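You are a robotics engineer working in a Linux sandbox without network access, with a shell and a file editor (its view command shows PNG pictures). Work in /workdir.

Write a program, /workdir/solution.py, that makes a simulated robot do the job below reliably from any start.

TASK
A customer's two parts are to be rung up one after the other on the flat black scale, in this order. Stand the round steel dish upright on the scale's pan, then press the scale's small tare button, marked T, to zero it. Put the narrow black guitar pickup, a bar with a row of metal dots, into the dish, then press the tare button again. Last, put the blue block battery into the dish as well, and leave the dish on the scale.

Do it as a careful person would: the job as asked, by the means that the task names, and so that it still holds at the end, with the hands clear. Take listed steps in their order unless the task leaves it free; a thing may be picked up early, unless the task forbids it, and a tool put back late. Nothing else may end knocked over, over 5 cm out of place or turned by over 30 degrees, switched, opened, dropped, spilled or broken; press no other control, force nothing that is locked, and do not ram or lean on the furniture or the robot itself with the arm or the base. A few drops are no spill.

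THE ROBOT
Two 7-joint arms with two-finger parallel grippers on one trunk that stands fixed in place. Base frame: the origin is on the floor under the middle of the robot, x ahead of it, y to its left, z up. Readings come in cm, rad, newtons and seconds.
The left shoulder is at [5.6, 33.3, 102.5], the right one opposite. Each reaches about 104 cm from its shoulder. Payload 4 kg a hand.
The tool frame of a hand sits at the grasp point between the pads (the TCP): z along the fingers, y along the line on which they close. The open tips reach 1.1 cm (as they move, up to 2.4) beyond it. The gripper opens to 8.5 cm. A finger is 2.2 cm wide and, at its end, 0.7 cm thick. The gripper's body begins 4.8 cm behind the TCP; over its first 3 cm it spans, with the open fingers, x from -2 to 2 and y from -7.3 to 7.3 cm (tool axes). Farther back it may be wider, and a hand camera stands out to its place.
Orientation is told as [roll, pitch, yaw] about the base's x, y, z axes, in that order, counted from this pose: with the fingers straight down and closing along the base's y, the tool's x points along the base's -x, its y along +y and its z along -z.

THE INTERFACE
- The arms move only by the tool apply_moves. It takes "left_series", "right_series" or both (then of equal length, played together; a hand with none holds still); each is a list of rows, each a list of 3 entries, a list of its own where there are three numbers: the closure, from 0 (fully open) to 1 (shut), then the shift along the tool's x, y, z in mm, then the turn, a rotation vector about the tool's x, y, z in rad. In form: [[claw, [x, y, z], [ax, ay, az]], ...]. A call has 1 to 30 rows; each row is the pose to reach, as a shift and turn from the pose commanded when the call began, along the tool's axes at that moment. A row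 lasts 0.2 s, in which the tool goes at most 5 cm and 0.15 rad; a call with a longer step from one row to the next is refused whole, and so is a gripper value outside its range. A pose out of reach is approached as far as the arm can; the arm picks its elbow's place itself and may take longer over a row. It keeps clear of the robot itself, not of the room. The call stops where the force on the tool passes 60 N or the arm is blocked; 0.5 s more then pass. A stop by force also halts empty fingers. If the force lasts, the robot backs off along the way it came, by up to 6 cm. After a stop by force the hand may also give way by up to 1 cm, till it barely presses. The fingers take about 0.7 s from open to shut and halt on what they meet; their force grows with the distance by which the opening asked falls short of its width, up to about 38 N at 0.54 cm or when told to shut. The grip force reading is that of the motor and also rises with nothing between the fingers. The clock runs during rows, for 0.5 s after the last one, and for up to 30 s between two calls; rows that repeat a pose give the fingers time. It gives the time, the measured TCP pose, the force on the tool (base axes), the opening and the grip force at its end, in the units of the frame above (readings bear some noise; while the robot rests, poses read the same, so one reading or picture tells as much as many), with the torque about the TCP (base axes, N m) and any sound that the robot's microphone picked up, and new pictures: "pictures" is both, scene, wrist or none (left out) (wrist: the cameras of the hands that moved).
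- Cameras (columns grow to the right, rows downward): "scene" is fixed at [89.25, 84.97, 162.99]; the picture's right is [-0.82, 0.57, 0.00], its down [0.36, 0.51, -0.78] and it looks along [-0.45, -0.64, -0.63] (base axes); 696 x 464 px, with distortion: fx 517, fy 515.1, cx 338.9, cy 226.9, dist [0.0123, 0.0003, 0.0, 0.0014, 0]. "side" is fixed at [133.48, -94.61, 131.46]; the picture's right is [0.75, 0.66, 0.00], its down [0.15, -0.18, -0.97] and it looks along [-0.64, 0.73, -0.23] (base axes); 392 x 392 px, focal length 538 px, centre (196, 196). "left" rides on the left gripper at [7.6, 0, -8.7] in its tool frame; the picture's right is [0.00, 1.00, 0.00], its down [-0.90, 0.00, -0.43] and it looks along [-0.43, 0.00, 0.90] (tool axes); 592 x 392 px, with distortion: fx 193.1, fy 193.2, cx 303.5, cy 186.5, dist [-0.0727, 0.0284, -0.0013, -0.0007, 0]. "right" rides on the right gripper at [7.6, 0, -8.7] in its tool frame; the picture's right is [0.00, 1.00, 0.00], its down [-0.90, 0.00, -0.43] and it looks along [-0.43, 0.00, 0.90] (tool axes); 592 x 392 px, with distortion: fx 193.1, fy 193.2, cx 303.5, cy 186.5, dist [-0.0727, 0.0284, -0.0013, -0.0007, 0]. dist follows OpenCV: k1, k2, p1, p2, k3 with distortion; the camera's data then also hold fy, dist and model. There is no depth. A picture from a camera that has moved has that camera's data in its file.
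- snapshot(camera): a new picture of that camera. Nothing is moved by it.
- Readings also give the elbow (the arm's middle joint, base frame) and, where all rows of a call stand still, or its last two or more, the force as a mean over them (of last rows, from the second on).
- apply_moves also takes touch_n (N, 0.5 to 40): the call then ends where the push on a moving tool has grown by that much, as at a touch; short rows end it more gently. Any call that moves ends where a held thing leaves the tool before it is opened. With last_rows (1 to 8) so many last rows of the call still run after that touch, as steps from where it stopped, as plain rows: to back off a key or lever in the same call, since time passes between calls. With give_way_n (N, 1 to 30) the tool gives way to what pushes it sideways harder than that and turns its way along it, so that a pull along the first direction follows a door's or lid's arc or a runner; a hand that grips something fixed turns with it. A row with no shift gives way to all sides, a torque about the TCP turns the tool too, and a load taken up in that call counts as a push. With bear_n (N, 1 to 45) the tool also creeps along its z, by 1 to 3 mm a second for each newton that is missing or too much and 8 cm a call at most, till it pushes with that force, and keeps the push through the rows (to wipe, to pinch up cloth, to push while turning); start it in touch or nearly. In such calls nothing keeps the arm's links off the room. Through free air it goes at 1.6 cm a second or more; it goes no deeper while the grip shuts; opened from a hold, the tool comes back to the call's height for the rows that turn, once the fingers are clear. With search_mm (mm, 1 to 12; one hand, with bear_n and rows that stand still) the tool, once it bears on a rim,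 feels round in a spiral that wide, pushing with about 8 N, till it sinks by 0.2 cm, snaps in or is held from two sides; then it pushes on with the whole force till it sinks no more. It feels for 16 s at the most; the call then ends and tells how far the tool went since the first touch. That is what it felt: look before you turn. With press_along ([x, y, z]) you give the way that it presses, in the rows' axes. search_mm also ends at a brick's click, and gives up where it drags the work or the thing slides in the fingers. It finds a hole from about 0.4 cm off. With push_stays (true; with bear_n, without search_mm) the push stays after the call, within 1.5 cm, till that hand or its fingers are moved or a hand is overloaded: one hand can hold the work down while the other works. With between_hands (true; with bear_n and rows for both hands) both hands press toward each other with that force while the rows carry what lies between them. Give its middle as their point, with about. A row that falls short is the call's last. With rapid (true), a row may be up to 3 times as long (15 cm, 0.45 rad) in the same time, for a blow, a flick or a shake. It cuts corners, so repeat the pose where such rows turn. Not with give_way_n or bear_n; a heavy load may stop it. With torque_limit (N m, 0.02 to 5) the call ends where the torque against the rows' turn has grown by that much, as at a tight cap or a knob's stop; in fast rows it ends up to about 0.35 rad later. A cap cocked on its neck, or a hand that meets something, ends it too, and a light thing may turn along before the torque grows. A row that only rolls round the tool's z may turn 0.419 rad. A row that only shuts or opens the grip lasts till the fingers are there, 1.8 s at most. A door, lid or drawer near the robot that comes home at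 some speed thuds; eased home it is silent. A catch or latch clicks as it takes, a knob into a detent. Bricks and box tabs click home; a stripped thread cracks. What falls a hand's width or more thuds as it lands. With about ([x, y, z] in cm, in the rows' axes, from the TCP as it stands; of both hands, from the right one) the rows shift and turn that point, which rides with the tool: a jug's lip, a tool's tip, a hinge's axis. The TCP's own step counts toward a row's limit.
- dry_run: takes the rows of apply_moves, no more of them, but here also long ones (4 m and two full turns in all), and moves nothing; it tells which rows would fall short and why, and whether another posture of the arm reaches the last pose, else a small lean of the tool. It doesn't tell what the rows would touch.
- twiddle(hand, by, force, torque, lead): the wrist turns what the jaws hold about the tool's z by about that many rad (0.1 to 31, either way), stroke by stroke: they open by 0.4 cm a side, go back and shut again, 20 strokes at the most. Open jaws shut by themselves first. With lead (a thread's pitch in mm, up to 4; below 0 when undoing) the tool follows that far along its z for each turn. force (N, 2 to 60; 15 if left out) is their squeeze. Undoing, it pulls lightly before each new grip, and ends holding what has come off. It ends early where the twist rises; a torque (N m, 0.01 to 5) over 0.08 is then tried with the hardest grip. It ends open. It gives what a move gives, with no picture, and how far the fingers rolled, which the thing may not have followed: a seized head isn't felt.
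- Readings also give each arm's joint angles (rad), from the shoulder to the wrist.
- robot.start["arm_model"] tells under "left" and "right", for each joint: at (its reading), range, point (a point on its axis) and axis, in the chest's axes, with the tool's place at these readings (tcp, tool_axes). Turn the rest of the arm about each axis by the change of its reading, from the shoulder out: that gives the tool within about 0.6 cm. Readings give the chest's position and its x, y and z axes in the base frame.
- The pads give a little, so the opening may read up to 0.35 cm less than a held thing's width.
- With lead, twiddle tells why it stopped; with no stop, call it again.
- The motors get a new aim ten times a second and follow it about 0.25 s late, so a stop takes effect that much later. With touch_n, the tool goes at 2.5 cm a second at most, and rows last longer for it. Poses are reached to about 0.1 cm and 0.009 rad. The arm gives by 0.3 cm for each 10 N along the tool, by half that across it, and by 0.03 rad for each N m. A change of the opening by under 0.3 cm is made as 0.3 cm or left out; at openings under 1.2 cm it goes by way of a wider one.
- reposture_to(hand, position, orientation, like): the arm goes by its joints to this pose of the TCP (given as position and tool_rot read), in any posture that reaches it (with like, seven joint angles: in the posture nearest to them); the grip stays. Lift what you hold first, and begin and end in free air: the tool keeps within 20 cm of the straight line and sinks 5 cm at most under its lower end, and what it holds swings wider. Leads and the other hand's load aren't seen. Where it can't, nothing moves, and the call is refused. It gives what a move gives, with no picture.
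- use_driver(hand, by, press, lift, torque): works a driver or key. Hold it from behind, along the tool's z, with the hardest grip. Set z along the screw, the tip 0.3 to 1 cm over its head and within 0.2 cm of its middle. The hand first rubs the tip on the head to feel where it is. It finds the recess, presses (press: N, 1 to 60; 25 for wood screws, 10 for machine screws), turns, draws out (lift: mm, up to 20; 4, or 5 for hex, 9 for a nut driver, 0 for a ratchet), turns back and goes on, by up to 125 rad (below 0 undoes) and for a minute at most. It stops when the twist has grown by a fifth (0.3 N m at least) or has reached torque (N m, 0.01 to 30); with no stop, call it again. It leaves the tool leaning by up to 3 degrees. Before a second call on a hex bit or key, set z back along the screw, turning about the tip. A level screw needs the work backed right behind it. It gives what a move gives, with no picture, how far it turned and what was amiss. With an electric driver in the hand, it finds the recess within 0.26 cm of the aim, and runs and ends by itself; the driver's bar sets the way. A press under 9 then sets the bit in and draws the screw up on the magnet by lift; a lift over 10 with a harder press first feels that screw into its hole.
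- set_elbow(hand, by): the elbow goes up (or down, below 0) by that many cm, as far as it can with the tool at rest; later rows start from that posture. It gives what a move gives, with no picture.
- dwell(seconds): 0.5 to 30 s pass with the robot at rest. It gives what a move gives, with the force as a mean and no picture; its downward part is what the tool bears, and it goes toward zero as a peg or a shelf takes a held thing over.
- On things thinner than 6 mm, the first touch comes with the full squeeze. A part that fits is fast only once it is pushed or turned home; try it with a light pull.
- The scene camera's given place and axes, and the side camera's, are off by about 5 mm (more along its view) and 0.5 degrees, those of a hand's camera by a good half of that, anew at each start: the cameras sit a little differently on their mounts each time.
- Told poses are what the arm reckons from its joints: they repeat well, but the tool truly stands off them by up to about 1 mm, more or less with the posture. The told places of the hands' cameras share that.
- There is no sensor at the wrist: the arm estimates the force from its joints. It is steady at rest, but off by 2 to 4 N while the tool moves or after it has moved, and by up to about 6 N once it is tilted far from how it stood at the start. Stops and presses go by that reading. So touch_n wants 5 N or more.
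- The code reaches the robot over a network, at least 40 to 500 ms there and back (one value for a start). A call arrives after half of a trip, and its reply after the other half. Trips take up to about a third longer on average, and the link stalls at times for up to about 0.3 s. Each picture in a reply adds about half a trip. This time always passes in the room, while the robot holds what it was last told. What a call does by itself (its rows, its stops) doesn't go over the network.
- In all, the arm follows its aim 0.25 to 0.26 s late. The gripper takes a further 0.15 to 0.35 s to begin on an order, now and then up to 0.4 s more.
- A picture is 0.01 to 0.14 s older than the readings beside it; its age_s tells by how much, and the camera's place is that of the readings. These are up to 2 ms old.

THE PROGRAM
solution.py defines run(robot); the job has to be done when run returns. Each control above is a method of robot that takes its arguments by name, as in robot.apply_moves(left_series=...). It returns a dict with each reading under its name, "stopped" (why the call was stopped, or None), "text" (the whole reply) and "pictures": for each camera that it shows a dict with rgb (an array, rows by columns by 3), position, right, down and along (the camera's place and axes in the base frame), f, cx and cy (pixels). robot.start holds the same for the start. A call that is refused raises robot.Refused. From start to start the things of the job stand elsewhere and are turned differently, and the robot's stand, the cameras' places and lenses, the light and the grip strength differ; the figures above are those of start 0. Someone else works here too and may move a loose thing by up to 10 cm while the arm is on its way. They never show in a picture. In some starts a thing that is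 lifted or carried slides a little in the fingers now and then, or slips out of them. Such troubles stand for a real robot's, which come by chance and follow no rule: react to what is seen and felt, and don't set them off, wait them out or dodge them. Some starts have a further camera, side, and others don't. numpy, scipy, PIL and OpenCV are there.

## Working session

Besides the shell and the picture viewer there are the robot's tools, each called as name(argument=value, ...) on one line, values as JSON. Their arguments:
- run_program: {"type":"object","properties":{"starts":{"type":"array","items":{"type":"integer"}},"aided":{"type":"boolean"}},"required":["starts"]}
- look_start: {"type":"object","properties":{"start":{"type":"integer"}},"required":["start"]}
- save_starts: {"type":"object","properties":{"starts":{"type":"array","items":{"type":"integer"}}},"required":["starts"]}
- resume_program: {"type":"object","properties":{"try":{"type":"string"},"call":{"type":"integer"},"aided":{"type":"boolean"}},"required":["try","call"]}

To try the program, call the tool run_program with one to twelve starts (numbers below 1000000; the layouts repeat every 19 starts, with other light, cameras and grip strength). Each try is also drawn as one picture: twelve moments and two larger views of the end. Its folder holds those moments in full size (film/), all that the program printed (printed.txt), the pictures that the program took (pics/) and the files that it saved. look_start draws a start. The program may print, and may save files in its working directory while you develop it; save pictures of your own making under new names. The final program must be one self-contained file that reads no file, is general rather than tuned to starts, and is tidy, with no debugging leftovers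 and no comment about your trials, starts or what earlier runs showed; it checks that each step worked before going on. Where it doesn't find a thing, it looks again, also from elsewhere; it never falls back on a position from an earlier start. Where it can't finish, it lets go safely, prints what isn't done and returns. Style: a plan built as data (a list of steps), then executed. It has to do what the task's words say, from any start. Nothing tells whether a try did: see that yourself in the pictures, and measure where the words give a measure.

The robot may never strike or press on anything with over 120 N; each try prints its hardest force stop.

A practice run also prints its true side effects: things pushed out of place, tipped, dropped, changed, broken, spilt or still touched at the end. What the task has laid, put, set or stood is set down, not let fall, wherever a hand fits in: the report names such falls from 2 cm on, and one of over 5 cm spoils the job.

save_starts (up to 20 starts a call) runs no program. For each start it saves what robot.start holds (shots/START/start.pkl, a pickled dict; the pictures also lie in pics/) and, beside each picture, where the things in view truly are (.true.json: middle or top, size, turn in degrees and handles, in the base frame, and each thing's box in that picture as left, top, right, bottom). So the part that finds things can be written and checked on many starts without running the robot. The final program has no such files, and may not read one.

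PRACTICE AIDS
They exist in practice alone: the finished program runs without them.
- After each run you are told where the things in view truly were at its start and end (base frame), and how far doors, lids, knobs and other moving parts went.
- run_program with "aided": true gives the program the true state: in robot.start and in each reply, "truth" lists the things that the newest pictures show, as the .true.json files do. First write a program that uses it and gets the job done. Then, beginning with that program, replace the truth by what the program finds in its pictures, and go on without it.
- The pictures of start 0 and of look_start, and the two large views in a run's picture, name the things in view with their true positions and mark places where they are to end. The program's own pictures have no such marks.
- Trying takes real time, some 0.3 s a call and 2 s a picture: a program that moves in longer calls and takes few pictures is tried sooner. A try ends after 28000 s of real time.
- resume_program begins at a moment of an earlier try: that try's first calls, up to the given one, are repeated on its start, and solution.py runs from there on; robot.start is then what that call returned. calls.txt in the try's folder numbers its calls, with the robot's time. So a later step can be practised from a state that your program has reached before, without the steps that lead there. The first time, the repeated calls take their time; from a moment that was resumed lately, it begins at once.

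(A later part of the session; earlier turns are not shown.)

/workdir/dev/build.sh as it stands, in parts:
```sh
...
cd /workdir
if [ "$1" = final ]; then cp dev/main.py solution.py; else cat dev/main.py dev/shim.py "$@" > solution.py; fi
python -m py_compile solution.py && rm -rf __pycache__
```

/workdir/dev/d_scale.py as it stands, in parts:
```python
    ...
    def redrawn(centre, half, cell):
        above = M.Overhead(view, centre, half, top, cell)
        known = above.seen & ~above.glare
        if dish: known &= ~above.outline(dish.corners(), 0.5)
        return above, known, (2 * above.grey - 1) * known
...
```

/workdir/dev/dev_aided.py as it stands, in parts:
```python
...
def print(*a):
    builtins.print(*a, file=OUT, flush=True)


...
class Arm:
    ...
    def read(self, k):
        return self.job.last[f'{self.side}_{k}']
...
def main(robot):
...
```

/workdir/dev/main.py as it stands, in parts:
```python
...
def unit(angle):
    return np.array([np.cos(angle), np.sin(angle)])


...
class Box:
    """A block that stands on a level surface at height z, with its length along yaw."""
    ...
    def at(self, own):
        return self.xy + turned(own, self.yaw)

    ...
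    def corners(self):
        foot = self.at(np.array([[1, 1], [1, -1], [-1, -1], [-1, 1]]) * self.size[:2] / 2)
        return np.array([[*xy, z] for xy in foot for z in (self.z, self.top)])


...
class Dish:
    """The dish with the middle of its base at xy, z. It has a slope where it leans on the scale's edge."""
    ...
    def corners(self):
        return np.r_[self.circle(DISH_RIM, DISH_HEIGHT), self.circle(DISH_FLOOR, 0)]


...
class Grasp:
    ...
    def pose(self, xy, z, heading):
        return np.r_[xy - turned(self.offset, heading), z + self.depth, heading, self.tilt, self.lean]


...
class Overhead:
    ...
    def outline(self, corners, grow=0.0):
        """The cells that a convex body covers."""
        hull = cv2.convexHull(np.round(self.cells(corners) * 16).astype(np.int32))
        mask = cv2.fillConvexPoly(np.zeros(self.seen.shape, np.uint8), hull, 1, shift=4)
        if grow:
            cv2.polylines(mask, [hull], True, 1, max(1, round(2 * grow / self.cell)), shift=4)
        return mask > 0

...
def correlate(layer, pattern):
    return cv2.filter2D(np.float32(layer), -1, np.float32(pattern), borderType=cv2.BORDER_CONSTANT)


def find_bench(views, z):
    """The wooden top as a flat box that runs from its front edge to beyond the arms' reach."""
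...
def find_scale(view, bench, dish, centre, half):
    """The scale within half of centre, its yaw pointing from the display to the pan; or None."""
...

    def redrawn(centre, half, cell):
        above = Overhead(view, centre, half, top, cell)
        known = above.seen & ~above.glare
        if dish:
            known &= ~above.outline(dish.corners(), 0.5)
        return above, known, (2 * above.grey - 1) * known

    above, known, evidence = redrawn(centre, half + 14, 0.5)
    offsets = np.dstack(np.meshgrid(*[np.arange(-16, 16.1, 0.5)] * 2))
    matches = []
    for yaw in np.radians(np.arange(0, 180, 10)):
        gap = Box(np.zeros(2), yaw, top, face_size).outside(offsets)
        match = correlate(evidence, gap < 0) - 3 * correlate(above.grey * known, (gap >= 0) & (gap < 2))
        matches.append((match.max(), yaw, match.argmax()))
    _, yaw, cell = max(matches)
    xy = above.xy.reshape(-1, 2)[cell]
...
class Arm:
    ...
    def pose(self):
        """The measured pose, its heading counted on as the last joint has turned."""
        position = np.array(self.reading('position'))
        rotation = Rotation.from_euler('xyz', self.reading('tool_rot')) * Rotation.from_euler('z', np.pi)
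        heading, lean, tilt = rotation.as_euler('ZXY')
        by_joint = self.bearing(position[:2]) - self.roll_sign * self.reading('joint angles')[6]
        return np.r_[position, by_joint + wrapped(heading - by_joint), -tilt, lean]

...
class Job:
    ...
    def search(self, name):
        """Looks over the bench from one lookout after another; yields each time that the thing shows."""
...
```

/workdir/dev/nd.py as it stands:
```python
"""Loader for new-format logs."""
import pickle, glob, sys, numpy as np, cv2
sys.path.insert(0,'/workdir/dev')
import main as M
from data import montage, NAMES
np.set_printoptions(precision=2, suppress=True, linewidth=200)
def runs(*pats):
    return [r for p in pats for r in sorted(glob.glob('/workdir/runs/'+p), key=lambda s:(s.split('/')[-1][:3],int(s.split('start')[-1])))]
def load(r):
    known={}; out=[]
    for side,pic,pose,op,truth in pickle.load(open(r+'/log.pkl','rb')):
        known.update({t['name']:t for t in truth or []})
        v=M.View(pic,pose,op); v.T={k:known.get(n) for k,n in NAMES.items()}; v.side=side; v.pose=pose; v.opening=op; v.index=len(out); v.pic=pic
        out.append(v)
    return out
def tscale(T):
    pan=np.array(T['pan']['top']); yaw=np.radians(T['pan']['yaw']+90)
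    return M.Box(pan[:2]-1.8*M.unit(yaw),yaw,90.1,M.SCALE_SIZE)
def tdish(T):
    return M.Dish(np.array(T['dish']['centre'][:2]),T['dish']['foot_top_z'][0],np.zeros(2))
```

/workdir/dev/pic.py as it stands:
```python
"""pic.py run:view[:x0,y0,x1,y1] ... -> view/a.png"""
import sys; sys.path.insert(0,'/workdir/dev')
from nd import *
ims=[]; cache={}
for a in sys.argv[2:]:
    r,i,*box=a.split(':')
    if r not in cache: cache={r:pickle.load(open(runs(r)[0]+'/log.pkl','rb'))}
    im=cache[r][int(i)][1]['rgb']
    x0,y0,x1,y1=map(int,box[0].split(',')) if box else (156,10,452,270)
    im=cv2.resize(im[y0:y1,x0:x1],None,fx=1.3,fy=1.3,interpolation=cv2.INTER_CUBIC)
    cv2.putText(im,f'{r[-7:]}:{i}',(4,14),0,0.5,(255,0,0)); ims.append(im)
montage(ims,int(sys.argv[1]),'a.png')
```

run_program(starts=[41,42,43,44,45,46], aided=true)

```text
start 41: the program ran to its end; ended at 167 s after 91 calls; force stops 0; side effects: battery was dropped, not set down; spare guitar pickup was let fall 5 cm into its place; block battery was let fall 6 cm into its place; picture: runs/025_start41/film.png
truly, at the start (base frame, cm): steel parts dish middle [68.1, 21.3, 92.2], turned -35.0 degrees; kitchen scale pan top [74.8, -5.0, 91.9], turned -90.0 degrees; kitchen scale tare button middle [64.4, -10.5, 92.0], slid to -0.0 (shut 0.0, open 0.2); spare guitar pickup middle [76.0, -44.8, 90.9], turned 7.0 degrees; block battery middle [66.4, -28.5, 92.5], turned -7.0 degrees
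truly, at the end (base frame, cm): steel parts dish middle [74.6, -5.1, 94.0], turned -54.0 degrees; kitchen scale pan top [74.8, -5.0, 91.9], turned -90.0 degrees; kitchen scale tare button middle [64.4, -10.5, 92.0], slid to -0.0 (shut 0.0, open 0.2); spare guitar pickup middle [73.1, -3.6, 94.1], turned 18.0 degrees; block battery middle [77.1, -7.3, 94.6], turned -42.0 degrees; kitchen scale middle [73.0, -5.0, 91.0], turned -90.0 degrees
truly, parts that move: kitchen scale tare button slides from 0 (shut) to 2 (open) mm: -0 at the start, -0 to 1.5 on the way, -0 at the end; white jig wire turns from -8 (shut) to 22 (open) degrees: 12 at the start, 12 to 12 on the way, 12 at the end
Done: both parts are in the dish on the scale, which was tared before each.

start 42: the program ran to its end; ended at 153 s after 91 calls; force stops 0; side effects: spare guitar pickup was let fall 3 cm into its place; block battery was let fall 4 cm into its place; picture: runs/025_start42/film.png
truly, at the start (base frame, cm): steel parts dish middle [68.4, 47.4, 92.2], turned -95.0 degrees; kitchen scale pan top [69.8, 0.0, 91.9], turned -90.0 degrees; kitchen scale tare button middle [59.4, -5.5, 92.0], slid to -0.0 (shut 0.0, open 0.2); spare guitar pickup middle [63.4, -31.5, 90.9], turned -163.0 degrees; block battery middle [56.8, -20.2, 92.5], turned -78.0 degrees; kitchen scale middle [68.0, 0.0, 91.0], turned -90.0 degrees
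truly, at the end (base frame, cm): steel parts dish middle [69.5, -0.2, 94.0], turned -139.0 degrees; kitchen scale pan top [69.8, 0.0, 91.9], turned -90.0 degrees; kitchen scale tare button middle [59.4, -5.5, 92.0], slid to -0.0 (shut 0.0, open 0.2); spare guitar pickup middle [68.5, -3.6, 94.1], turned 165.0 degrees; block battery middle [73.0, -1.9, 94.6], turned -60.0 degrees; loose guitar neck middle [82.4, 51.5, 91.2], turned -89.0 degrees
truly, parts that move: kitchen scale tare button slides from 0 (shut) to 2 (open) mm: -0 at the start, -0 to 1.5 on the way, -0 at the end; white jig wire turns from -8 (shut) to 22 (open) degrees: 12 at the start, 12 to 12 on the way, 12 at the end
Done: both parts are in the dish on the scale, which was tared before each.

start 43: the program ran to its end; ended at 178 s after 104 calls; force stops 0; side effects: spare guitar pickup was let fall 3 cm into its place; block battery was let fall 5 cm into its place; picture: runs/025_start43/film.png
truly, at the start (base frame, cm): steel parts dish middle [64.9, 28.2, 92.2], turned 129.0 degrees; kitchen scale pan top [69.8, -5.0, 91.9], turned -90.0 degrees; kitchen scale tare button middle [59.4, -10.5, 92.0], slid to -0.0 (shut 0.0, open 0.2); spare guitar pickup middle [59.0, -32.3, 90.9], turned -69.0 degrees; block battery middle [78.4, -23.9, 92.5], turned -64.0 degrees; kitchen scale middle [68.0, -5.0, 91.0], turned -90.0 degrees
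truly, at the end (base frame, cm): steel parts dish middle [69.9, -4.9, 94.0], turned 93.0 degrees; kitchen scale pan top [69.8, -5.0, 91.9], turned -90.0 degrees; kitchen scale tare button middle [59.4, -10.5, 92.0], slid to -0.0 (shut 0.0, open 0.2); spare guitar pickup middle [68.8, -4.9, 94.1], turned 12.0 degrees; block battery middle [69.3, -8.5, 94.2], turned -9.0 degrees; kitchen scale middle [68.0, -5.0, 91.0], turned -90.0 degrees; loose guitar neck middle [82.4, 46.5, 91.2], turned -89.0 degrees
truly, parts that move: kitchen scale tare button slides from 0 (shut) to 2 (open) mm: -0 at the start, -0 to 1.6 on the way, -0 at the end; white jig wire turns from -8 (shut) to 22 (open) degrees: 12 at the start, 12 to 12 on the way, 12 at the end
Done: both parts are in the dish on the scale, which was tared before each.

start 44: the program ran to its end; ended at 151 s after 88 calls; force stops 0; side effects: battery was dropped, not set down; spare guitar pickup was let fall 5 cm into its place; block battery was let fall 6 cm into its place; picture: runs/025_start44/film.png
truly, at the start (base frame, cm): steel parts dish middle [64.6, 30.0, 92.2], turned -170.0 degrees; kitchen scale pan top [69.8, 0.0, 91.9], turned -90.0 degrees; kitchen scale tare button middle [59.4, -5.5, 92.0], slid to -0.0 (shut 0.0, open 0.2); spare guitar pickup middle [76.4, -31.6, 90.9], turned -69.0 degrees; block battery middle [67.6, -31.2, 92.5], turned 166.0 degrees; kitchen scale middle [68.0, 0.0, 91.0], turned -90.0 degrees
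truly, at the end (base frame, cm): steel parts dish middle [69.4, -0.4, 94.0], turned 166.0 degrees; kitchen scale pan top [69.8, 0.0, 91.9], turned -90.0 degrees; kitchen scale tare button middle [59.4, -5.5, 92.0], slid to -0.0 (shut 0.0, open 0.2); spare guitar pickup middle [70.2, -2.9, 94.1], turned 22.0 degrees; block battery middle [70.2, -0.1, 94.2], turned -68.0 degrees; loose guitar neck middle [82.4, 51.5, 91.2], turned -89.0 degrees
truly, parts that move: kitchen scale tare button slides from 0 (shut) to 2 (open) mm: -0 at the start, -0 to 1.5 on the way, -0 at the end; white jig wire turns from -8 (shut) to 22 (open) degrees: 12 at the start, 12 to 12 on the way, 12 at the end
Done: both parts are in the dish on the scale, which was tared before each.

start 45: the program ran to its end; ended at 157 s after 92 calls; force stops 0; side effects: spare guitar pickup was let fall 4 cm into its place; block battery was let fall 5 cm into its place; picture: runs/025_start45/film.png
truly, at the start (base frame, cm): steel parts dish middle [57.3, 32.8, 92.2], turned 157.0 degrees; kitchen scale pan top [64.8, -5.0, 91.9], turned -90.0 degrees; kitchen scale tare button middle [54.4, -10.5, 92.0], slid to -0.0 (shut 0.0, open 0.2); spare guitar pickup middle [71.7, -39.6, 90.9], turned -159.0 degrees; block battery middle [61.2, -45.1, 92.5], turned -154.0 degrees; kitchen scale middle [63.0, -5.0, 91.0], turned -90.0 degrees
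truly, at the end (base frame, cm): steel parts dish middle [64.8, -5.0, 94.0], turned 124.0 degrees; kitchen scale pan top [64.8, -5.0, 91.9], turned -90.0 degrees; kitchen scale tare button middle [54.4, -10.5, 92.0], slid to -0.0 (shut 0.0, open 0.2); spare guitar pickup middle [64.7, -6.0, 94.1], turned 167.0 degrees; block battery middle [64.3, -2.4, 95.7], turned 171.0 degrees; loose guitar neck middle [77.4, 46.5, 91.2], turned -89.0 degrees; kitchen scale middle [63.0, -5.0, 91.0], turned -90.0 degrees; sanding block middle [83.0, -25.0, 91.6], turned -18.0 degrees; white jig wire middle [84.9, 21.3, 92.0], turned to 12.0 degrees (shut -8.0, open 22.0); potentiometer wiring jig middle [86.5, 25.0, 91.6], turned -81.0 degrees
truly, parts that move: kitchen scale tare button slides from 0 (shut) to 2 (open) mm: -0 at the start, -0 to 1.5 on the way, -0 at the end; white jig wire turns from -8 (shut) to 22 (open) degrees: 12 at the start, 12 to 12 on the way, 12 at the end
Done: both parts are in the dish on the scale, which was tared before each.

start 46: the program ran to its end; ended at 161 s after 89 calls; force stops 0; side effects: spare guitar pickup was let fall 4 cm into its place; block battery was let fall 5 cm into its place; picture: runs/025_start46/film.png
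truly, at the start (base frame, cm): steel parts dish middle [62.3, 46.8, 92.2], turned -27.0 degrees; kitchen scale pan top [69.8, 5.0, 91.9], turned -90.0 degrees; kitchen scale tare button middle [59.4, -0.5, 92.0], slid to -0.0 (shut 0.0, open 0.2); spare guitar pickup middle [56.8, -10.5, 90.9], turned -128.0 degrees; block battery middle [68.7, -23.4, 92.5], turned -122.0 degrees; kitchen scale middle [68.0, 5.0, 91.0], turned -90.0 degrees
truly, at the end (base frame, cm): steel parts dish middle [70.2, 5.1, 94.0], turned -62.0 degrees; kitchen scale pan top [69.8, 5.0, 91.9], turned -90.0 degrees; kitchen scale tare button middle [59.4, -0.5, 92.0], slid to -0.0 (shut 0.0, open 0.2); spare guitar pickup middle [68.6, 5.1, 94.1], turned -125.0 degrees; block battery middle [71.9, 1.9, 95.7], turned -159.0 degrees; kitchen scale middle [68.0, 5.0, 91.0], turned -90.0 degrees
truly, parts that move: kitchen scale tare button slides from 0 (shut) to 2 (open) mm: -0 at the start, -0 to 1.4 on the way, -0 at the end; white jig wire turns from -8 (shut) to 22 (open) degrees: 12 at the start, 12 to 12 on the way, 12 at the end
Done: both parts are in the dish on the scale, which was tared before each.
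```

```bash
cd /workdir; python dev/brief.py '025*' | sed 's/STOP\[[^]]*\]/ST/g; s/@[0-9]*//g' | cut -c1-300; grep -A14 'STAGE' runs/025_start43/dbg.txt | grep -v 'fit_' | cut -c1-170
```

```text
025_start41 | surve | stand f0.05 pick f1.23 | tare f1.08 click t2.95 | put_i r9.5 f0.05 pick <pick1.9> t3.95 w+ | tare f1.01 click t2.90 | put_i r7.6 f0.07 pick <batt5.5> t4.15 w+ | check t4.15
025_start42 | surve no-batt(1) | stand f0.10 pick f1.19 | tare f1.07 click t2.90 | put_i r4.3 f0.12 pick <pick4.6> t3.90 w+ | tare f0.98 click t2.95 | put_i no-scal(20) r9.6 f0.08 pick <batt2.3> t4.05 w+ | check t4.10
025_start43 | surve | stand f0.06 GONE PICK-NO f0.06 pick f1.40 | tare f1.07 click t3.00 | put_i r13.2 f0.10 pick <pick2.5> t4.00 w+ | tare f0.99 click t3.00 | put_i no-scal(25) r4.8 f0.07 pick SHORT <batt6.3> t4.30 w+ | check t4.25
025_start44 | surve | stand f0.14 pick f1.15 no-scal(8) | tare f1.08 click t2.90 | put_i r1.6 f0.08 pick <pick4.8> t3.95 w+ | tare f0.99 click t2.95 | put_i r14.8 f0.04 pick <batt1.6> t4.10 w+ | check t4.15
025_start45 | surve | stand f0.04 pick f1.21 | tare f1.07 click t3.00 | put_i r7.6 f0.04 pick <pick4.6> t4.05 w+ | tare f1.03 click t3.00 | put_i r24.6 f0.04 pick <batt2.3> no-pick(24) no-batt(25) no-batt(25) t4.25 w+ | check t4.25
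025_start46 | surve | stand f0.06 pick f1.40 | tare f1.07 click t3.00 | put_i no-scal(12) r4.4 f0.07 pick <pick2.6> t4.00 w+ | tare f1.00 click t3.00 | put_i r17.0 f0.08 pick <batt3.8> t4.25 w+ | check t4.20
STAGE drop pickup 2.5 [ 67.72  -6.1  100.72   0.32   0.15  -0.  ]
    right 1 [ 67.69  -6.09 100.79   0.32   0.15  -0.  ] w 3.32 F [-0.5, -1.4, 1.2]   
    right 1 [ 67.69  -6.09 100.78   0.32   0.15  -0.  ] w 0.0 F [-0.5, -1.5, 1.3]   
    right 1 [ 62.39  -8.42 103.04   0.41   0.45   0.  ] w 8.53 F [-1.0, -0.8, 2.2]   
view20 right [ 62.39  -8.42 103.04   0.41   0.45   0.  ] 8.53 [('ts dish', [69.9, -4.9, 94.0], 93.0, 0), ('ale pan', [69.8, -5.0, 91.9], -90.0, None), (' pickup', [68.8, 
  find (view20, dish) -> Dish([69.69 -4.55] z91.87 [0. 0.])
  find (view20, scale) -> Box([67.6  -4.47] y1 z90.07 (22.0, 17.0, 1.8))
  find (view20, dish) -> Dish([69.69 -4.55] z91.87 [0. 0.])
--
STAGE drop battery 6.3 [ 69.56 -11.23 101.59   1.68   0.2    0.  ]
    right 1 [ 69.54 -11.26 101.69   1.69   0.2    0.  ] w 4.13 F [-1.7, -1.8, 1.7]   
    right 1 [ 69.54 -11.25 101.68   1.69   0.2    0.  ] w 0.0 F [-1.8, -1.9, 1.7]   
    right 1 [ 63.91 -12.97 103.05   0.33   0.45  -0.  ] w 8.53 F [-0.8, -3.3, -0.9]   
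view28 right [ 63.91 -12.97 103.05   0.33   0.45  -0.  ] 8.53 [('ts dish', [69.9, -4.9, 94.0], 93.0, 0), ('ale pan', [69.8, -5.0, 91.9], -90.0, None), (' pickup', [68.8, 
  find (view28, dish) -> Dish([69.66 -4.45] z91.86 [0. 0.])
  find (view28, scale) -> Box([67.54 -4.36] y1 z90.06 (22.0, 17.0, 1.8))
  find (view28, dish) -> Dish([69.66 -4.45] z91.86 [0. 0.])
```

```bash
cd /workdir; grep -A32 'STAGE drop batt' runs/025_start45/dbg.txt | cut -c1-170; grep -B3 -A3 SHORT runs/025_start43/dbg.txt | cut -c1-200; grep -B6 -A12 'view8, scale) -> None' runs/025_start44/dbg.txt | cut -c1-170; python dev/pic.py 3 025_start45:24 025_start45:25 025_start44:8
```

```text
STAGE drop battery 2.3 [ 64.15  -2.36 101.55  -0.15   0.05   0.01]
    right 1 [ 64.15  -2.36 101.57  -0.15   0.05   0.01] w 3.23 F [-0.2, 1.9, 1.1]   
    right 1 [ 64.15  -2.36 101.57  -0.15   0.05   0.01] w 0.0 F [-0.2, 2.0, 1.1]   
    right 1 [ 58.93  -5.16 103.1    0.49   0.44  -0.  ] w 8.53 F [0.5, -0.2, 2.1]   
view24 right [ 58.93  -5.16 103.1    0.49   0.44  -0.  ] 8.53 [('ts dish', [64.8, -5.0, 94.0], 124.0, 0), ('ale pan', [64.8, -5.0, 91.9], -90.0, None), (' pickup', [64.7,
    fit_dish view24 (Dish([64.58 -4.74] z91.90 [0. 0.]), 0.74, 0.96)
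    fit_dish view24 (Dish([63.14 -6.12] z91.90 [0. 0.]), 0.36, 0.90)
  find (view24, dish) -> Dish([64.58 -4.74] z91.90 [0. 0.])
  find (view24, scale) -> Box([62.63 -4.52] y0 z90.10 (22.0, 17.0, 1.8))
    fit_dish view24 (Dish([64.58 -4.74] z91.90 [0. 0.]), 0.74, 0.96)
    fit_dish view24 (Dish([63.14 -6.12] z91.90 [0. 0.]), 0.36, 0.90)
  find (view24, dish) -> Dish([64.58 -4.74] z91.90 [0. 0.])
  fit_part (view24, pickup) -> (Box([68.35 -6.6 ] y165 z93.25 (8.2, 2.0, 1.6)), 0.42)
  find (view24, pickup) -> None
  fit_part (view24, battery) -> (Box([64.06 -2.09] y0 z93.25 (2.6, 1.8, 4.6)), 0.72)
  fit_part (view24, battery) -> (Box([62.63  1.93] y47 z91.90 (2.6, 1.8, 4.6)), 0.30)
  fit_part (view24, battery) -> (Box([62.2   0.33] y57 z96.10 (2.6, 1.8, 4.6)), 0.23)
  find (view24, battery) -> Box([64.06 -2.09] y0 z93.25 (2.6, 1.8, 4.6))
view25 right [ 54.11  -8.82 106.13   0.47   0.45   0.01] 8.53 [('ts dish', [64.8, -5.0, 94.0], 124.0, 0), ('ale pan', [64.8, -5.0, 91.9], -90.0, None), (' pickup', [64.7,
    fit_dish view25 (Dish([64.69 -4.71] z91.90 [0. 0.]), 0.75, 1.00)
    fit_dish view25 (Dish([64.69 -4.71] z91.90 [0. 0.]), 0.75, 1.00)
    fit_dish view25 (Dish([64.69 -4.71] z91.90 [0. 0.]), 0.75, 1.00)
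  find (view25, dish) -> Dish([64.69 -4.71] z91.90 [0. 0.])
  find (view25, scale) -> Box([62.63 -4.59] y0 z90.10 (22.0, 17.0, 1.8))
    fit_dish view25 (Dish([64.69 -4.71] z91.90 [0. 0.]), 0.75, 1.00)
    fit_dish view25 (Dish([64.69 -4.71] z91.90 [0. 0.]), 0.75, 1.00)
    fit_dish view25 (Dish([64.69 -4.71] z91.90 [0. 0.]), 0.75, 1.00)
  find (view25, dish) -> Dish([64.69 -4.71] z91.90 [0. 0.])
  fit_part (view25, pickup) -> (Box([64.83 -5.92] y174 z93.25 (8.2, 2.0, 1.6)), 0.67)
  find (view25, pickup) -> Box([64.83 -5.92] y174 z93.25 (8.2, 2.0, 1.6))
  fit_part (view25, battery) -> (Box([64.22 -1.95] y27 z93.25 (2.6, 1.8, 4.6)), 0.44)
  find (view25, battery) -> None
    fit_dish view25 (Dish([64.68 -4.66] z91.90 [0. 0.]), 0.75, 1.00)
    right 1 [ 77.91 -23.8   93.71   0.47   0.2   -0.  ] w 2.65 F [-0.1, -1.9, 2.1]   
  pick (right, battery) -> True
  spot_in_dish (right, battery) -> ([69.8  -8.43], 1.62)
    SHORT right [ 71.04 -10.88 101.63   1.68   0.2    0.  ] [-1.48 -0.35 -0.04 -0.01  0.    0.  ]
  carry (right, [ 71.01 -10.66]) -> True
STAGE drop battery 6.3 [ 69.56 -11.23 101.59   1.68   0.2    0.  ]
    right 1 [ 69.54 -11.26 101.69   1.69   0.2    0.  ] w 4.13 F [-1.7, -1.8, 1.7]   
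  find (view7, dish) -> Dish([69.51 -0.69] z91.80 [0. 0.])
view8 left [ 61.11   3.76 106.04  -0.48   0.45   0.  ] 8.51 [('ts dish', [69.4, -0.4, 94.0], 166.0, 0), ('ale pan', [69.8, 0.0, 91.9], -90.0, None), (' pickup', [76.4, -3
    fit_dish view8 (Dish([69.51 -0.62] z91.80 [0. 0.]), 0.58, 1.00)
    fit_dish view8 (Dish([68.51  0.06] z91.80 [0. 0.]), 0.35, 1.00)
    fit_dish view8 (Dish([69.51 -0.62] z91.80 [0. 0.]), 0.58, 1.00)
  find (view8, dish) -> Dish([69.51 -0.62] z91.80 [0. 0.])
  find (view8, scale) -> None
    fit_dish view8 (Dish([69.51 -0.62] z91.80 [0. 0.]), 0.58, 1.00)
    fit_dish view8 (Dish([68.51  0.06] z91.80 [0. 0.]), 0.35, 1.00)
    fit_dish view8 (Dish([69.51 -0.62] z91.80 [0. 0.]), 0.58, 1.00)
  find (view8, dish) -> Dish([69.51 -0.62] z91.80 [0. 0.])
STEP tare () {} clock 52.2
view9 right [ 59.44  -4.54 106.     0.49   0.44  -0.  ] 8.51 [('ts dish', [69.4, -0.4, 94.0], 166.0, 0), ('ale pan', [69.8, 0.0, 91.9], -90.0, None), (' pickup', [76.4, -
    fit_dish view9 (Dish([69.6  -0.27] z91.80 [0. 0.]), 0.75, 1.00)
    fit_dish view9 (Dish([69.6  -0.27] z91.80 [0. 0.]), 0.75, 1.00)
  find (view9, dish) -> Dish([69.6  -0.27] z91.80 [0. 0.])
  find (view9, scale) -> Box([68.22  0.05] y0 z90.00 (22.0, 17.0, 1.8))
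    fit_dish view9 (Dish([69.6  -0.27] z91.80 [0. 0.]), 0.75, 1.00)
    fit_dish view9 (Dish([69.6  -0.27] z91.80 [0. 0.]), 0.75, 1.00)
```

View /workdir/view/a.png

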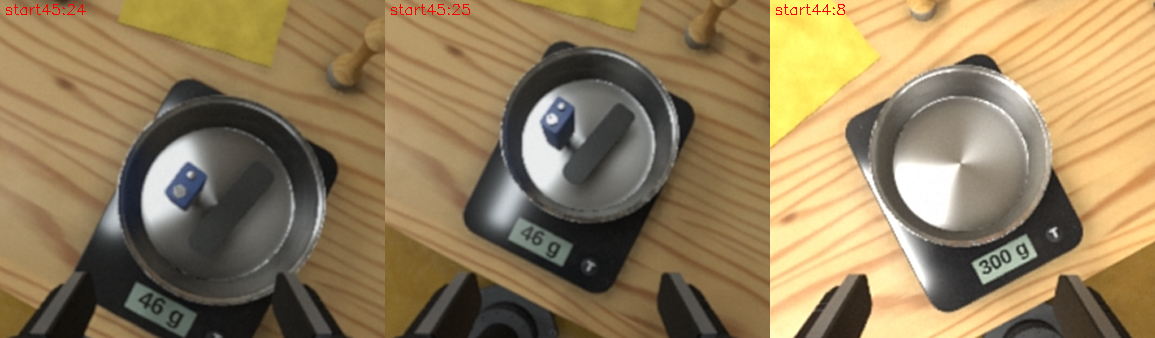

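```bash
cd /workdir; cat dev/e_scale.py | head -60; cat dev/data.py | head -60; cat dev/d_scale.py | head -50
```

```text
"""find_scale on all logged look-down views."""
import sys; sys.path.insert(0,'/workdir/dev')
from nd import *
import re
LAY={}
for r in runs('009*','010*','011*','013*','014*'):
    k=int(r.split('start')[1])%19
    if k not in LAY:
        m=re.search(r"\('ale pan', \[([-\d.]+), ([-\d.]+)",open(r+'/dbg.txt').read())
        if m: LAY[k]=np.array([float(m[1])-1.8,float(m[2])])
n=bad=0; E=[]
for r in runs(*sys.argv[1:]):
    k=int(r.split('start')[1])%19; s=M.Box(LAY[k],0,90.1,M.SCALE_SIZE); b=M.Box(s.xy+[6.2,13.2],0,90.1,(42,138,0))
    txt=open(r+'/dbg.txt').read()
    for v in load(r):
        if v.T['pan']: s=tscale(v.T)
        if not(abs(v.pose[4]-.445)<.02 and v.opening>8): continue
        m=re.search(r'find \(view%d, scale\)'%v.index,txt)
        if not m: continue
        ds=re.findall(r'dish\) -> Dish\(\[ *([-\d.]+) +([-\d.]+) *\] z([\d.]+)',txt[:m.start()])
        d=M.Dish(np.array(ds[-1][:2],float),float(ds[-1][2]),np.zeros(2)) if ds else None
        home=v.pose[2]>110
        f=M.find_scale(v,b,d,b.xy if home else v.pose[:2]+8*M.unit(v.pose[3]),np.array([21,69]) if home else 18)
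        e=None if f is None else np.linalg.norm(f.at(M.TARE_BUTTON)-s.at(M.TARE_BUTTON))
        over=np.linalg.norm(v.eye[:2]-s.xy)<6
        n+=1
        if e is not None: E.append(e)
        if (e is None and (over or v.index==0)) or (e is not None and e>1.2): print(r[-12:],v.index,'over' if over else '',e)
print(n,len(E),np.percentile(E,[50,95,100]))
import pickle, glob, numpy as np
NAMES={'dish':'steel parts dish','pan':'kitchen scale pan','button':'kitchen scale tare button','pickup':'spare guitar pickup','battery':'block battery'}
def runs(pat=('runs/005_*','runs/006_*','runs/007_*')):
    return [r for p in pat for r in sorted(glob.glob('/workdir/'+p), key=lambda s:(s.split('/')[-1][:3],int(s.split('start')[-1])))]
def load(r):
    known={}
    for i,(tag,cam,pic,truth,last) in enumerate(pickle.load(open(r+'/log.pkl','rb'))):
        now={t['name']:t for t in truth or []}
        known.update(now)
        yield i,tag,cam,pic,{k:known.get(n) for k,n in NAMES.items()},last,{k:(n in now) for k,n in NAMES.items()}
from scipy.spatial.transform import Rotation as Rot
def mkview(P, cam, pic, last):
    R=Rot.from_euler('xyz',last[cam+'_tool_rot']).as_matrix()@np.diag([-1.,1,-1])
    return P.View(pic,np.array(last[cam+'_position']),R,last[cam+'_grip_width'])
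def montage(ims,n,path):
    import cv2
    h=max(a.shape[0] for a in ims); w=max(a.shape[1] for a in ims)
    out=[]
    for a in ims:
        if a.ndim==2: a=np.dstack([a]*3)
        b=np.zeros((h,w,3),np.uint8); b[:a.shape[0],:a.shape[1]]=np.clip(a,0,255); out.append(b)
    while len(out)%n: out.append(np.zeros_like(out[0]))
    cv2.imwrite('/workdir/view/'+path,np.vstack([np.hstack(out[k:k+n]) for k in range(0,len(out),n)])[...,::-1])
def true_scale(P,T):
    pan=np.array(T['pan']['top']); yaw=np.radians(T['pan']['yaw']+90)
    return P.Box(pan[:2]-1.8*P.unit(yaw),yaw,90.1,P.SCALE_SIZE)
def true_dish(P,T):
    return P.Dish(np.array(T['dish']['centre'][:2]),T['dish']['foot_top_z'][0],np.zeros(2))
import sys; sys.path.insert(0,'/workdir/dev')
from nd import *
import re
def diag(view, dish, centre, half=18, z=90.05):
    top, face_size = z + 1.8, (22,17,0)
    def redrawn(centre, half, cell):
        above = M.Overhead(view, centre, half, top, cell)
        known = above.seen & ~above.glare
        if dish: known &= ~above.outline(dish.corners(), 0.5)
        return above, known, (2 * above.grey - 1) * known
    above, _, evidence = redrawn(centre, half + 14, 0.5)
    offsets = np.dstack(np.meshgrid(*[np.arange(-16, 16.1, 0.5)] * 2))
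    matches = []
    for yaw in np.radians(np.arange(0, 180, 10)):
        gap = M.Box(np.zeros(2), yaw, top, face_size).outside(offsets)
        match = M.correlate(evidence, np.where(gap < 0, 1.0, -1.5 * (gap < 2)))
        matches.append((match.max(), yaw, match.argmax()))
    _, yaw, cell = max(matches)
    xy = above.xy.reshape(-1, 2)[cell]
    above, known, evidence = redrawn(xy, 18, 0.12)
    face, _ = above.fit_box(above.blurred(evidence, 0.4), M.Box(xy, yaw, top, face_size))
    gap = face.outside(above.xy)
    body, around = known & (gap < -0.5), known & (gap > 0.5) & (gap < 2)
    red, green, blue = np.moveaxis(above.rgb + 12, 2, 0)
    tint = np.log(green * green / (red * blue))
    glow = (tint - np.median(tint[body])) * above.light
    ways = [M.Box(face.xy, M.wrapped(face.yaw + turn), z, M.SCALE_SIZE) for turn in (0, np.pi)]
    glows = [M.mean_over(glow, known & (M.display_of(way).outside(above.xy) < 0)) for way in ways]
    print(view.index, face.xy, round(np.degrees(face.yaw)), 'seen %.2f body %.2f around %.2f'%(M.mean_over(above.seen, gap < 0), M.mean_over(above.grey, body), M.mean_over(above.grey, around)), np.array(glows), 'ww %.2f wl %.0f'%(view.wood_warmth, view.wood_light))
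    return np.hstack([above.rgb, np.dstack([(evidence+1)*127]*3)]).astype(np.uint8)
ims=[]
for a in sys.argv[1:]:
    r,i,x,y=a.split(':'); v=load(runs(r)[0])[int(i)]
    xy=np.array([float(x),float(y)])
    ims.append(diag(v, M.Dish(xy,91.85,np.zeros(2)), xy))
montage(ims,2,'a.png')
```

```bash
cd /workdir; python - <<'EOF'
s=open('dev/d_scale.py').read()
s=s.replace("above, _, evidence = redrawn(centre, half + 14, 0.5)","above, known, evidence = redrawn(centre, half + 14, 0.5)")
s=s.replace("match = M.correlate(evidence, np.where(gap < 0, 1.0, -1.5 * (gap < 2)))","match = M.correlate(evidence, gap < 0) - 3 * M.correlate(above.grey * known, (gap >= 0) & (gap < 2))")
open('dev/d_scale.py','w').write(s)
EOF
python dev/d_scale.py 025_start44:8:69.51:-0.62 025_start44:9:69.6:-0.27; python dev/e_scale.py '01[6-9]*' '02*'
```

```text
8 [57.71  0.18] 0 seen 0.78 body 0.71 around 0.01 [-0.  0.] ww 0.62 wl 191
9 [68.25  0.3 ] 0 seen 1.00 body 0.98 around 0.00 [0.1 0. ] ww 0.63 wl 185
/018_start40 0  None
/022_start10 30 over None
944 868 [0.27 0.61 0.99]
```

View /workdir/view/a.png

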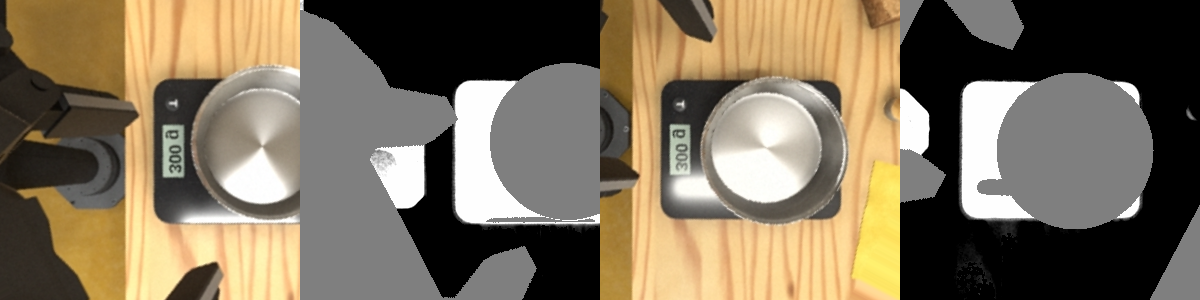

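```bash
cd /workdir; cp dev/main.py dev/main_v2.py; python - <<'EOF'
s=open('dev/main.py').read()
old="        known = above.seen & ~above.glare\n"
new="        known = above.seen & ~above.glare & above.outline(bench.corners(), 2)\n"
assert s.count(old)==1
open('dev/main.py','w').write(s.replace(old,new))
EOF
cat dev/nd.py | head -40; cat > dev/e_scale2.py <<'EOF'
"""find_scale on logged look-down views, with the logged bench and centres jittered."""
import sys; sys.path.insert(0,'/workdir/dev')
from nd import *
import re, importlib.util
spec=importlib.util.spec_from_file_location('old','/workdir/dev/main_v2.py'); O=importlib.util.module_from_spec(spec); sys.modules['old']=O; spec.loader.exec_module(O)
LAY={}
for r in runs('009*','010*','011*','013*','014*'):
    k=int(r.split('start')[1])%19
    if k not in LAY:
        m=re.search(r"\('ale pan', \[([-\d.]+), ([-\d.]+)",open(r+'/dbg.txt').read())
        if m: LAY[k]=np.array([float(m[1])-1.8,float(m[2])])
from multiprocessing import Pool
def one(r):
    rng=np.random.default_rng(1); out=[]
    k=int(r.split('start')[1])%19; s=M.Box(LAY[k],0,90.1,M.SCALE_SIZE)
    txt=open(r+'/dbg.txt').read(); V=load(r); b=M.find_bench(V[:2],90.0)
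    for v in V:
        if v.T['pan']: s=tscale(v.T)
        if not(abs(v.pose[4]-.445)<.02 and v.opening>8): continue
        m=re.search(r'find \(view%d, scale\)'%v.index,txt)
        if not m: continue
        ds=re.findall(r'dish\) -> Dish\(\[ *([-\d.]+) +([-\d.]+) *\] z([\d.]+)',txt[:m.start()])
        d=M.Dish(np.array(ds[-1][:2],float),float(ds[-1][2]),np.zeros(2)) if ds else None
        home=v.pose[2]>110
        c=b.xy if home else v.pose[:2]+(9.5 if v.pose[2]>104.5 else 6)*M.unit(v.pose[3])+rng.normal(0,.5,2)
        es=[]
        for P in (O,M):
            f=P.find_scale(v,b,d,c,np.array(b.size[:2])/2 if home else 18)
            es.append(None if f is None else round(float(np.linalg.norm(f.at(M.TARE_BUTTON)-s.at(M.TARE_BUTTON))),2))
        out.append((r[-13:],v.index,bool(np.linalg.norm(v.eye[:2]-s.xy)<6 or v.index==0),*es))
    return out
A=sum(Pool(4).map(one,runs(*sys.argv[1:])),[])
for a in A:
    if (a[2] and None in a[3:]) or any(e and e>1.2 for e in a[3:]): print(a)
for j in (3,4):
    E=[a[j] for a in A if a[j] is not None]; print(len(A),len(E),np.percentile(E,[50,95,100]))
EOF
nproc; time python dev/e_scale2.py '01[6-9]*' '02*'
```

```text
"""Loader for new-format logs."""
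import pickle, glob, sys, numpy as np, cv2
sys.path.insert(0,'/workdir/dev')
import main as M
from data import montage, NAMES
np.set_printoptions(precision=2, suppress=True, linewidth=200)
def runs(*pats):
    return [r for p in pats for r in sorted(glob.glob('/workdir/runs/'+p), key=lambda s:(s.split('/')[-1][:3],int(s.split('start')[-1])))]
def load(r):
    known={}; out=[]
    for side,pic,pose,op,truth in pickle.load(open(r+'/log.pkl','rb')):
        known.update({t['name']:t for t in truth or []})
        v=M.View(pic,pose,op); v.T={k:known.get(n) for k,n in NAMES.items()}; v.side=side; v.pose=pose; v.opening=op; v.index=len(out); v.pic=pic
        out.append(v)
    return out
def tscale(T):
    pan=np.array(T['pan']['top']); yaw=np.radians(T['pan']['yaw']+90)
    return M.Box(pan[:2]-1.8*M.unit(yaw),yaw,90.1,M.SCALE_SIZE)
def tdish(T):
    return M.Dish(np.array(T['dish']['centre'][:2]),T['dish']['foot_top_z'][0],np.zeros(2))
2
('/017_start118', 6, False, None, 1.59)
('/017_start118', 10, False, None, 1.48)
('s/018_start40', 0, True, None, 0.03)
('020_start1006', 6, False, None, 1.3)
('s/022_start10', 30, True, None, None)
944 868 [0.27 0.62 1.08]
944 913 [0.28 0.67 1.59]
real	1m49.541s
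user	3m12.663s
sys	0m17.333s
```

```bash
cd /workdir; python dev/pic.py 3 017_start118:6 017_start118:10 020_start1006:6; grep -A12 '^view6 ' runs/017_start118/dbg.txt | cut -c1-160;  grep -A8 '^view10 ' runs/017_start118/dbg.txt | cut -c1-160
```

```text
view6 right [ 50.97 -33.03 116.96   0.     0.45  -0.  ] 8.51 []
  find (view6, scale) -> Box([68.65  1.5 ] y0 z90.00 (22.0, 17.0, 1.8))
    left 17 [63.08  3.2  95.84  1.08  0.   -0.35] w 0.43 F [0.9, 1.7, -2.1] STOP stopped in row 15 (left hand): the force on the tool changed by as much as  
  feel_to (left) -> 1.14
  lower (left, 91.80) -> True
    left 1 [63.09  3.2  95.86  1.09  0.   -0.34] w 3.01 F [1.0, 0.9, -0.6]   
    left 1 [ 60.16   5.75 105.92  -0.47   0.45   0.  ] w 8.51 F [1.3, 1.1, -1.5]   
view7 left [ 60.16   5.75 105.92  -0.47   0.45   0.  ] 8.51 []
    fit_dish view7 (Dish([69.15 -0.69] z91.80 [0. 0.]), 0.68, 1.00)
    fit_dish view7 (Dish([69.15 -0.69] z91.80 [0. 0.]), 0.68, 1.00)
    fit_dish view7 (Dish([69.15 -0.69] z91.80 [0. 0.]), 0.68, 1.00)
  find (view7, dish) -> Dish([69.15 -0.69] z91.80 [0. 0.])
  find (view7, scale) -> Box([67.72 -0.07] y0 z90.00 (22.0, 17.0, 1.8))
view10 right [ 50.91 -33.09 117.03  -0.     0.44   0.  ] 8.51 []
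  find (view10, scale) -> None
view11 left [ 51.    32.95 117.01   0.     0.45   0.  ] 8.51 []
  find (view11, scale) -> Box([67.92 -0.53] y0 z90.00 (22.0, 17.0, 1.8))
view12 right [ 59.46  -4.89 105.88   0.48   0.44   0.  ] 8.51 []
    fit_dish view12 (Dish([69.67 -0.02] z91.80 [0. 0.]), 0.59, 1.00)
    fit_dish view12 (Dish([68.17  0.91] z91.80 [0. 0.]), 0.34, 1.00)
    fit_dish view12 (Dish([69.67 -0.02] z91.80 [0. 0.]), 0.59, 1.00)
  find (view12, dish) -> Dish([69.67 -0.02] z91.80 [0. 0.])
```

View /workdir/view/a.png

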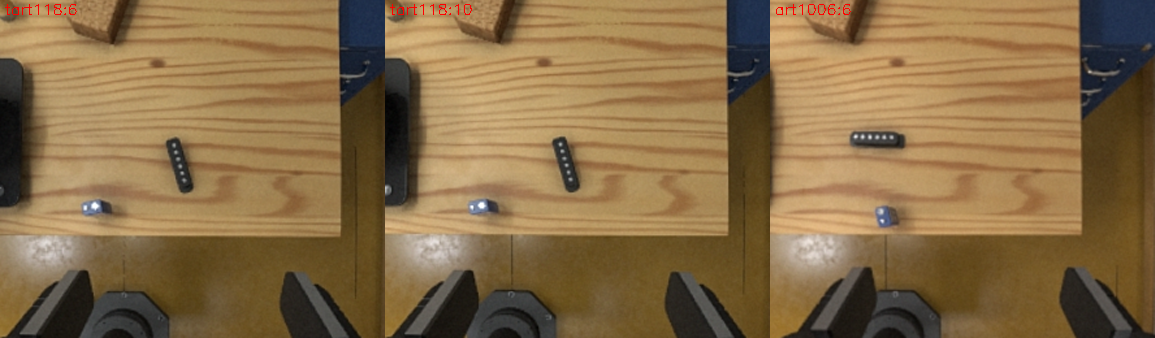

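```bash
cd /workdir; cat > dev/e_watch.py <<'EOF'
import re,glob,numpy as np
D=[]
for f in sorted(glob.glob('runs/01[3-9]*/dbg.txt')+glob.glob('runs/02*/dbg.txt')):
    L=open(f).read().split('\n'); last=None; carried=False
    for l in L:
        if re.search(r'^  pick \(\w+, dish\) -> True',l): carried=True
        m=re.search(r'scale\) -> (?:Box\(\[ *([-\d.]+) +([-\d.]+) *\] y(-?\d+)|None)',l)
        if m:
            if m[1]:
                xy=np.array([float(m[1]),float(m[2])])
                if carried: D.append((round(float(np.linalg.norm(xy-last)),2),f[5:-8],xy-last))
                last=xy
            elif carried: D.append((-1,f[5:-8],None))
            carried=False
D.sort(key=lambda d:-d[0])
print(len(D),sum(d[0]<0 for d in D),np.percentile([d[0] for d in D if d[0]>=0],[50,90,99]))
for d in D[:10]: print(d)
EOF
python dev/e_watch.py; grep -l 'kitchen scale' runs/*/printed.txt 2>/dev/null | head -2; ls runs/024_start3014
```

```text
99 0 [0.48   1.116  1.5178]
(1.9, '017_start118', array([0.95, 1.65]))
(1.51, '020_start1006', array([0.95, 1.18]))
(1.47, '014_start32', array([0.39, 1.42]))
(1.38, '014_start32', array([0.4 , 1.32]))
(1.37, '015_start37', array([-0.05,  1.37]))
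(1.35, '015_start32', array([0.45, 1.27]))
(1.33, '015_start37', array([0.1 , 1.33]))
(1.29, '015_start32', array([0.33, 1.25]))
(1.23, '017_start123', array([-0.68,  1.02]))
(1.18, '023_start11', array([0.6 , 1.02]))
runs/002_start0/printed.txt
runs/005_start0/printed.txt
calls.txt
dbg.txt
film
film.png
joints.pkl
log.pkl
pics
printed.txt
solution.py
```

```bash
cd /workdir; cat > dev/e_margin.py <<'EOF'
import re,glob,numpy as np
np.set_printoptions(precision=2,suppress=True)
XY=r'\(\[ *([-\d.]+) +([-\d.]+) *\]'
P=[];S={};Q={};F={};SC=[];T=[];W={}
for f in sorted(glob.glob('runs/01[6-9]*/dbg.txt')+glob.glob('runs/02*/dbg.txt')):
    L=open(f).read().split('\n'); last={}; fit=None; scales=[]; tag=f[5:-8]
    for i,l in enumerate(L):
        m=re.search(r'find \(view\d+, (\w+)\) -> \w+'+XY+r'(?: y(-?\d+))?',l)
        if m:
            last[m[1]]=np.array([float(m[2]),float(m[3])])
            if m[1]=='scale': yaw=np.radians(float(m[4])); scales.append(last['scale'])
            if m[1]!='scale':
                qs=[float(x[1]) for x in (re.search(r'\)\), ([\d.]+)\)$' if m[1]!='dish' else r'\]\), ([\d.]+),',k) for k in L[i-3:i] if 'fit_' in k) if x]
                if qs: F.setdefault(m[1],[]).append((max(qs),tag))
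        m=re.search(r'fit_dish view\d+ \(Dish'+XY+r'.*\), ([\d.]+), ([\d.]+)\)',l) or re.search(r'fit_part .*-> \(Box'+XY+r'.*\)\), ([\d.]+)\)',l)
        if m: fit=(np.array([float(m[1]),float(m[2])]),float(m[3]))
        m=re.search(r'still_there \(\w+, (\w+)\) -> True',l)
        if m and m[1] in last:
            S.setdefault(m[1],[]).append((round(float(np.linalg.norm(fit[0]-last[m[1]])),2),tag)); Q.setdefault(m[1],[]).append((fit[1],tag)); last[m[1]]=fit[0]
        if l.startswith('STEP tare') and not any(p[1]==tag for p in P) and 'dish' in last:
            P.append((round(float(np.linalg.norm(last['dish']-last['scale']-1.8*np.array([np.cos(yaw),np.sin(yaw)]))),2),tag))
        m=re.search(r'text_length.*-> ([\d.]+)',l)
        if m: T.append(float(m[1]))
    if scales: SC.append((round(float(np.linalg.norm(scales[0]-scales[-1])),2),tag))
print('off_pan',len(P),sorted(P)[-6:])
print('scale first-last',sorted(SC)[-3:])
for k in S: print('still_there',k,len(S[k]),'dist',sorted(S[k])[-4:],'\n   quality',sorted(Q[k])[:4])
for k in F: print('find',k,len(F[k]),np.percentile([x[0] for x in F[k]],[1,5,50]))
T=np.array(T); print(T[T<3.4].min(),T[T<3.4].max(),T[T>3.4].min())
EOF
python dev/e_margin.py; grep -c 'pick (left, dish) -> True\|pick (right, dish) -> True' runs/01[6-9]*/dbg.txt runs/02*/dbg.txt | grep -v ':1$'
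```

```text
off_pan 68 [(0.68, '024_start3005'), (0.7, '017_start121'), (0.7, '021_start2009'), (0.82, '018_start40'), (0.82, '022_start16'), (0.86, '021_start1011')]
scale first-last [(1.16, '023_start11'), (1.17, '024_start3012'), (1.22, '020_start1010')]
still_there dish 161 dist [(0.77, '024_start3034'), (0.94, '021_start2006'), (0.97, '021_start2009'), (1.25, '025_start43')] 
   quality [(0.52, '024_start3013'), (0.55, '024_start3013'), (0.55, '025_start44'), (0.56, '020_start1010')]
still_there pickup 157 dist [(0.86, '020_start1012'), (0.9, '021_start2001'), (0.91, '016_start101'), (0.96, '025_start43')] 
   quality [(0.56, '024_start3014'), (0.65, '024_start3014'), (0.68, '016_start107'), (0.68, '024_start3014')]
still_there battery 168 dist [(0.46, '022_start10'), (0.46, '025_start45'), (0.47, '020_start1010'), (0.78, '017_start118')] 
   quality [(0.73, '024_start3013'), (0.75, '017_start112'), (0.75, '020_start1005'), (0.77, '016_start101')]
find dish 1908 [0.59 0.65 0.76]
find pickup 710 [0.51 0.69 0.82]
find battery 491 [0.63 0.66 0.84]
2.85 3.1 3.85
runs/018_start40/dbg.txt:0
runs/019_start32/dbg.txt:0
runs/021_start1011/dbg.txt:2
runs/022_start10/dbg.txt:2
```

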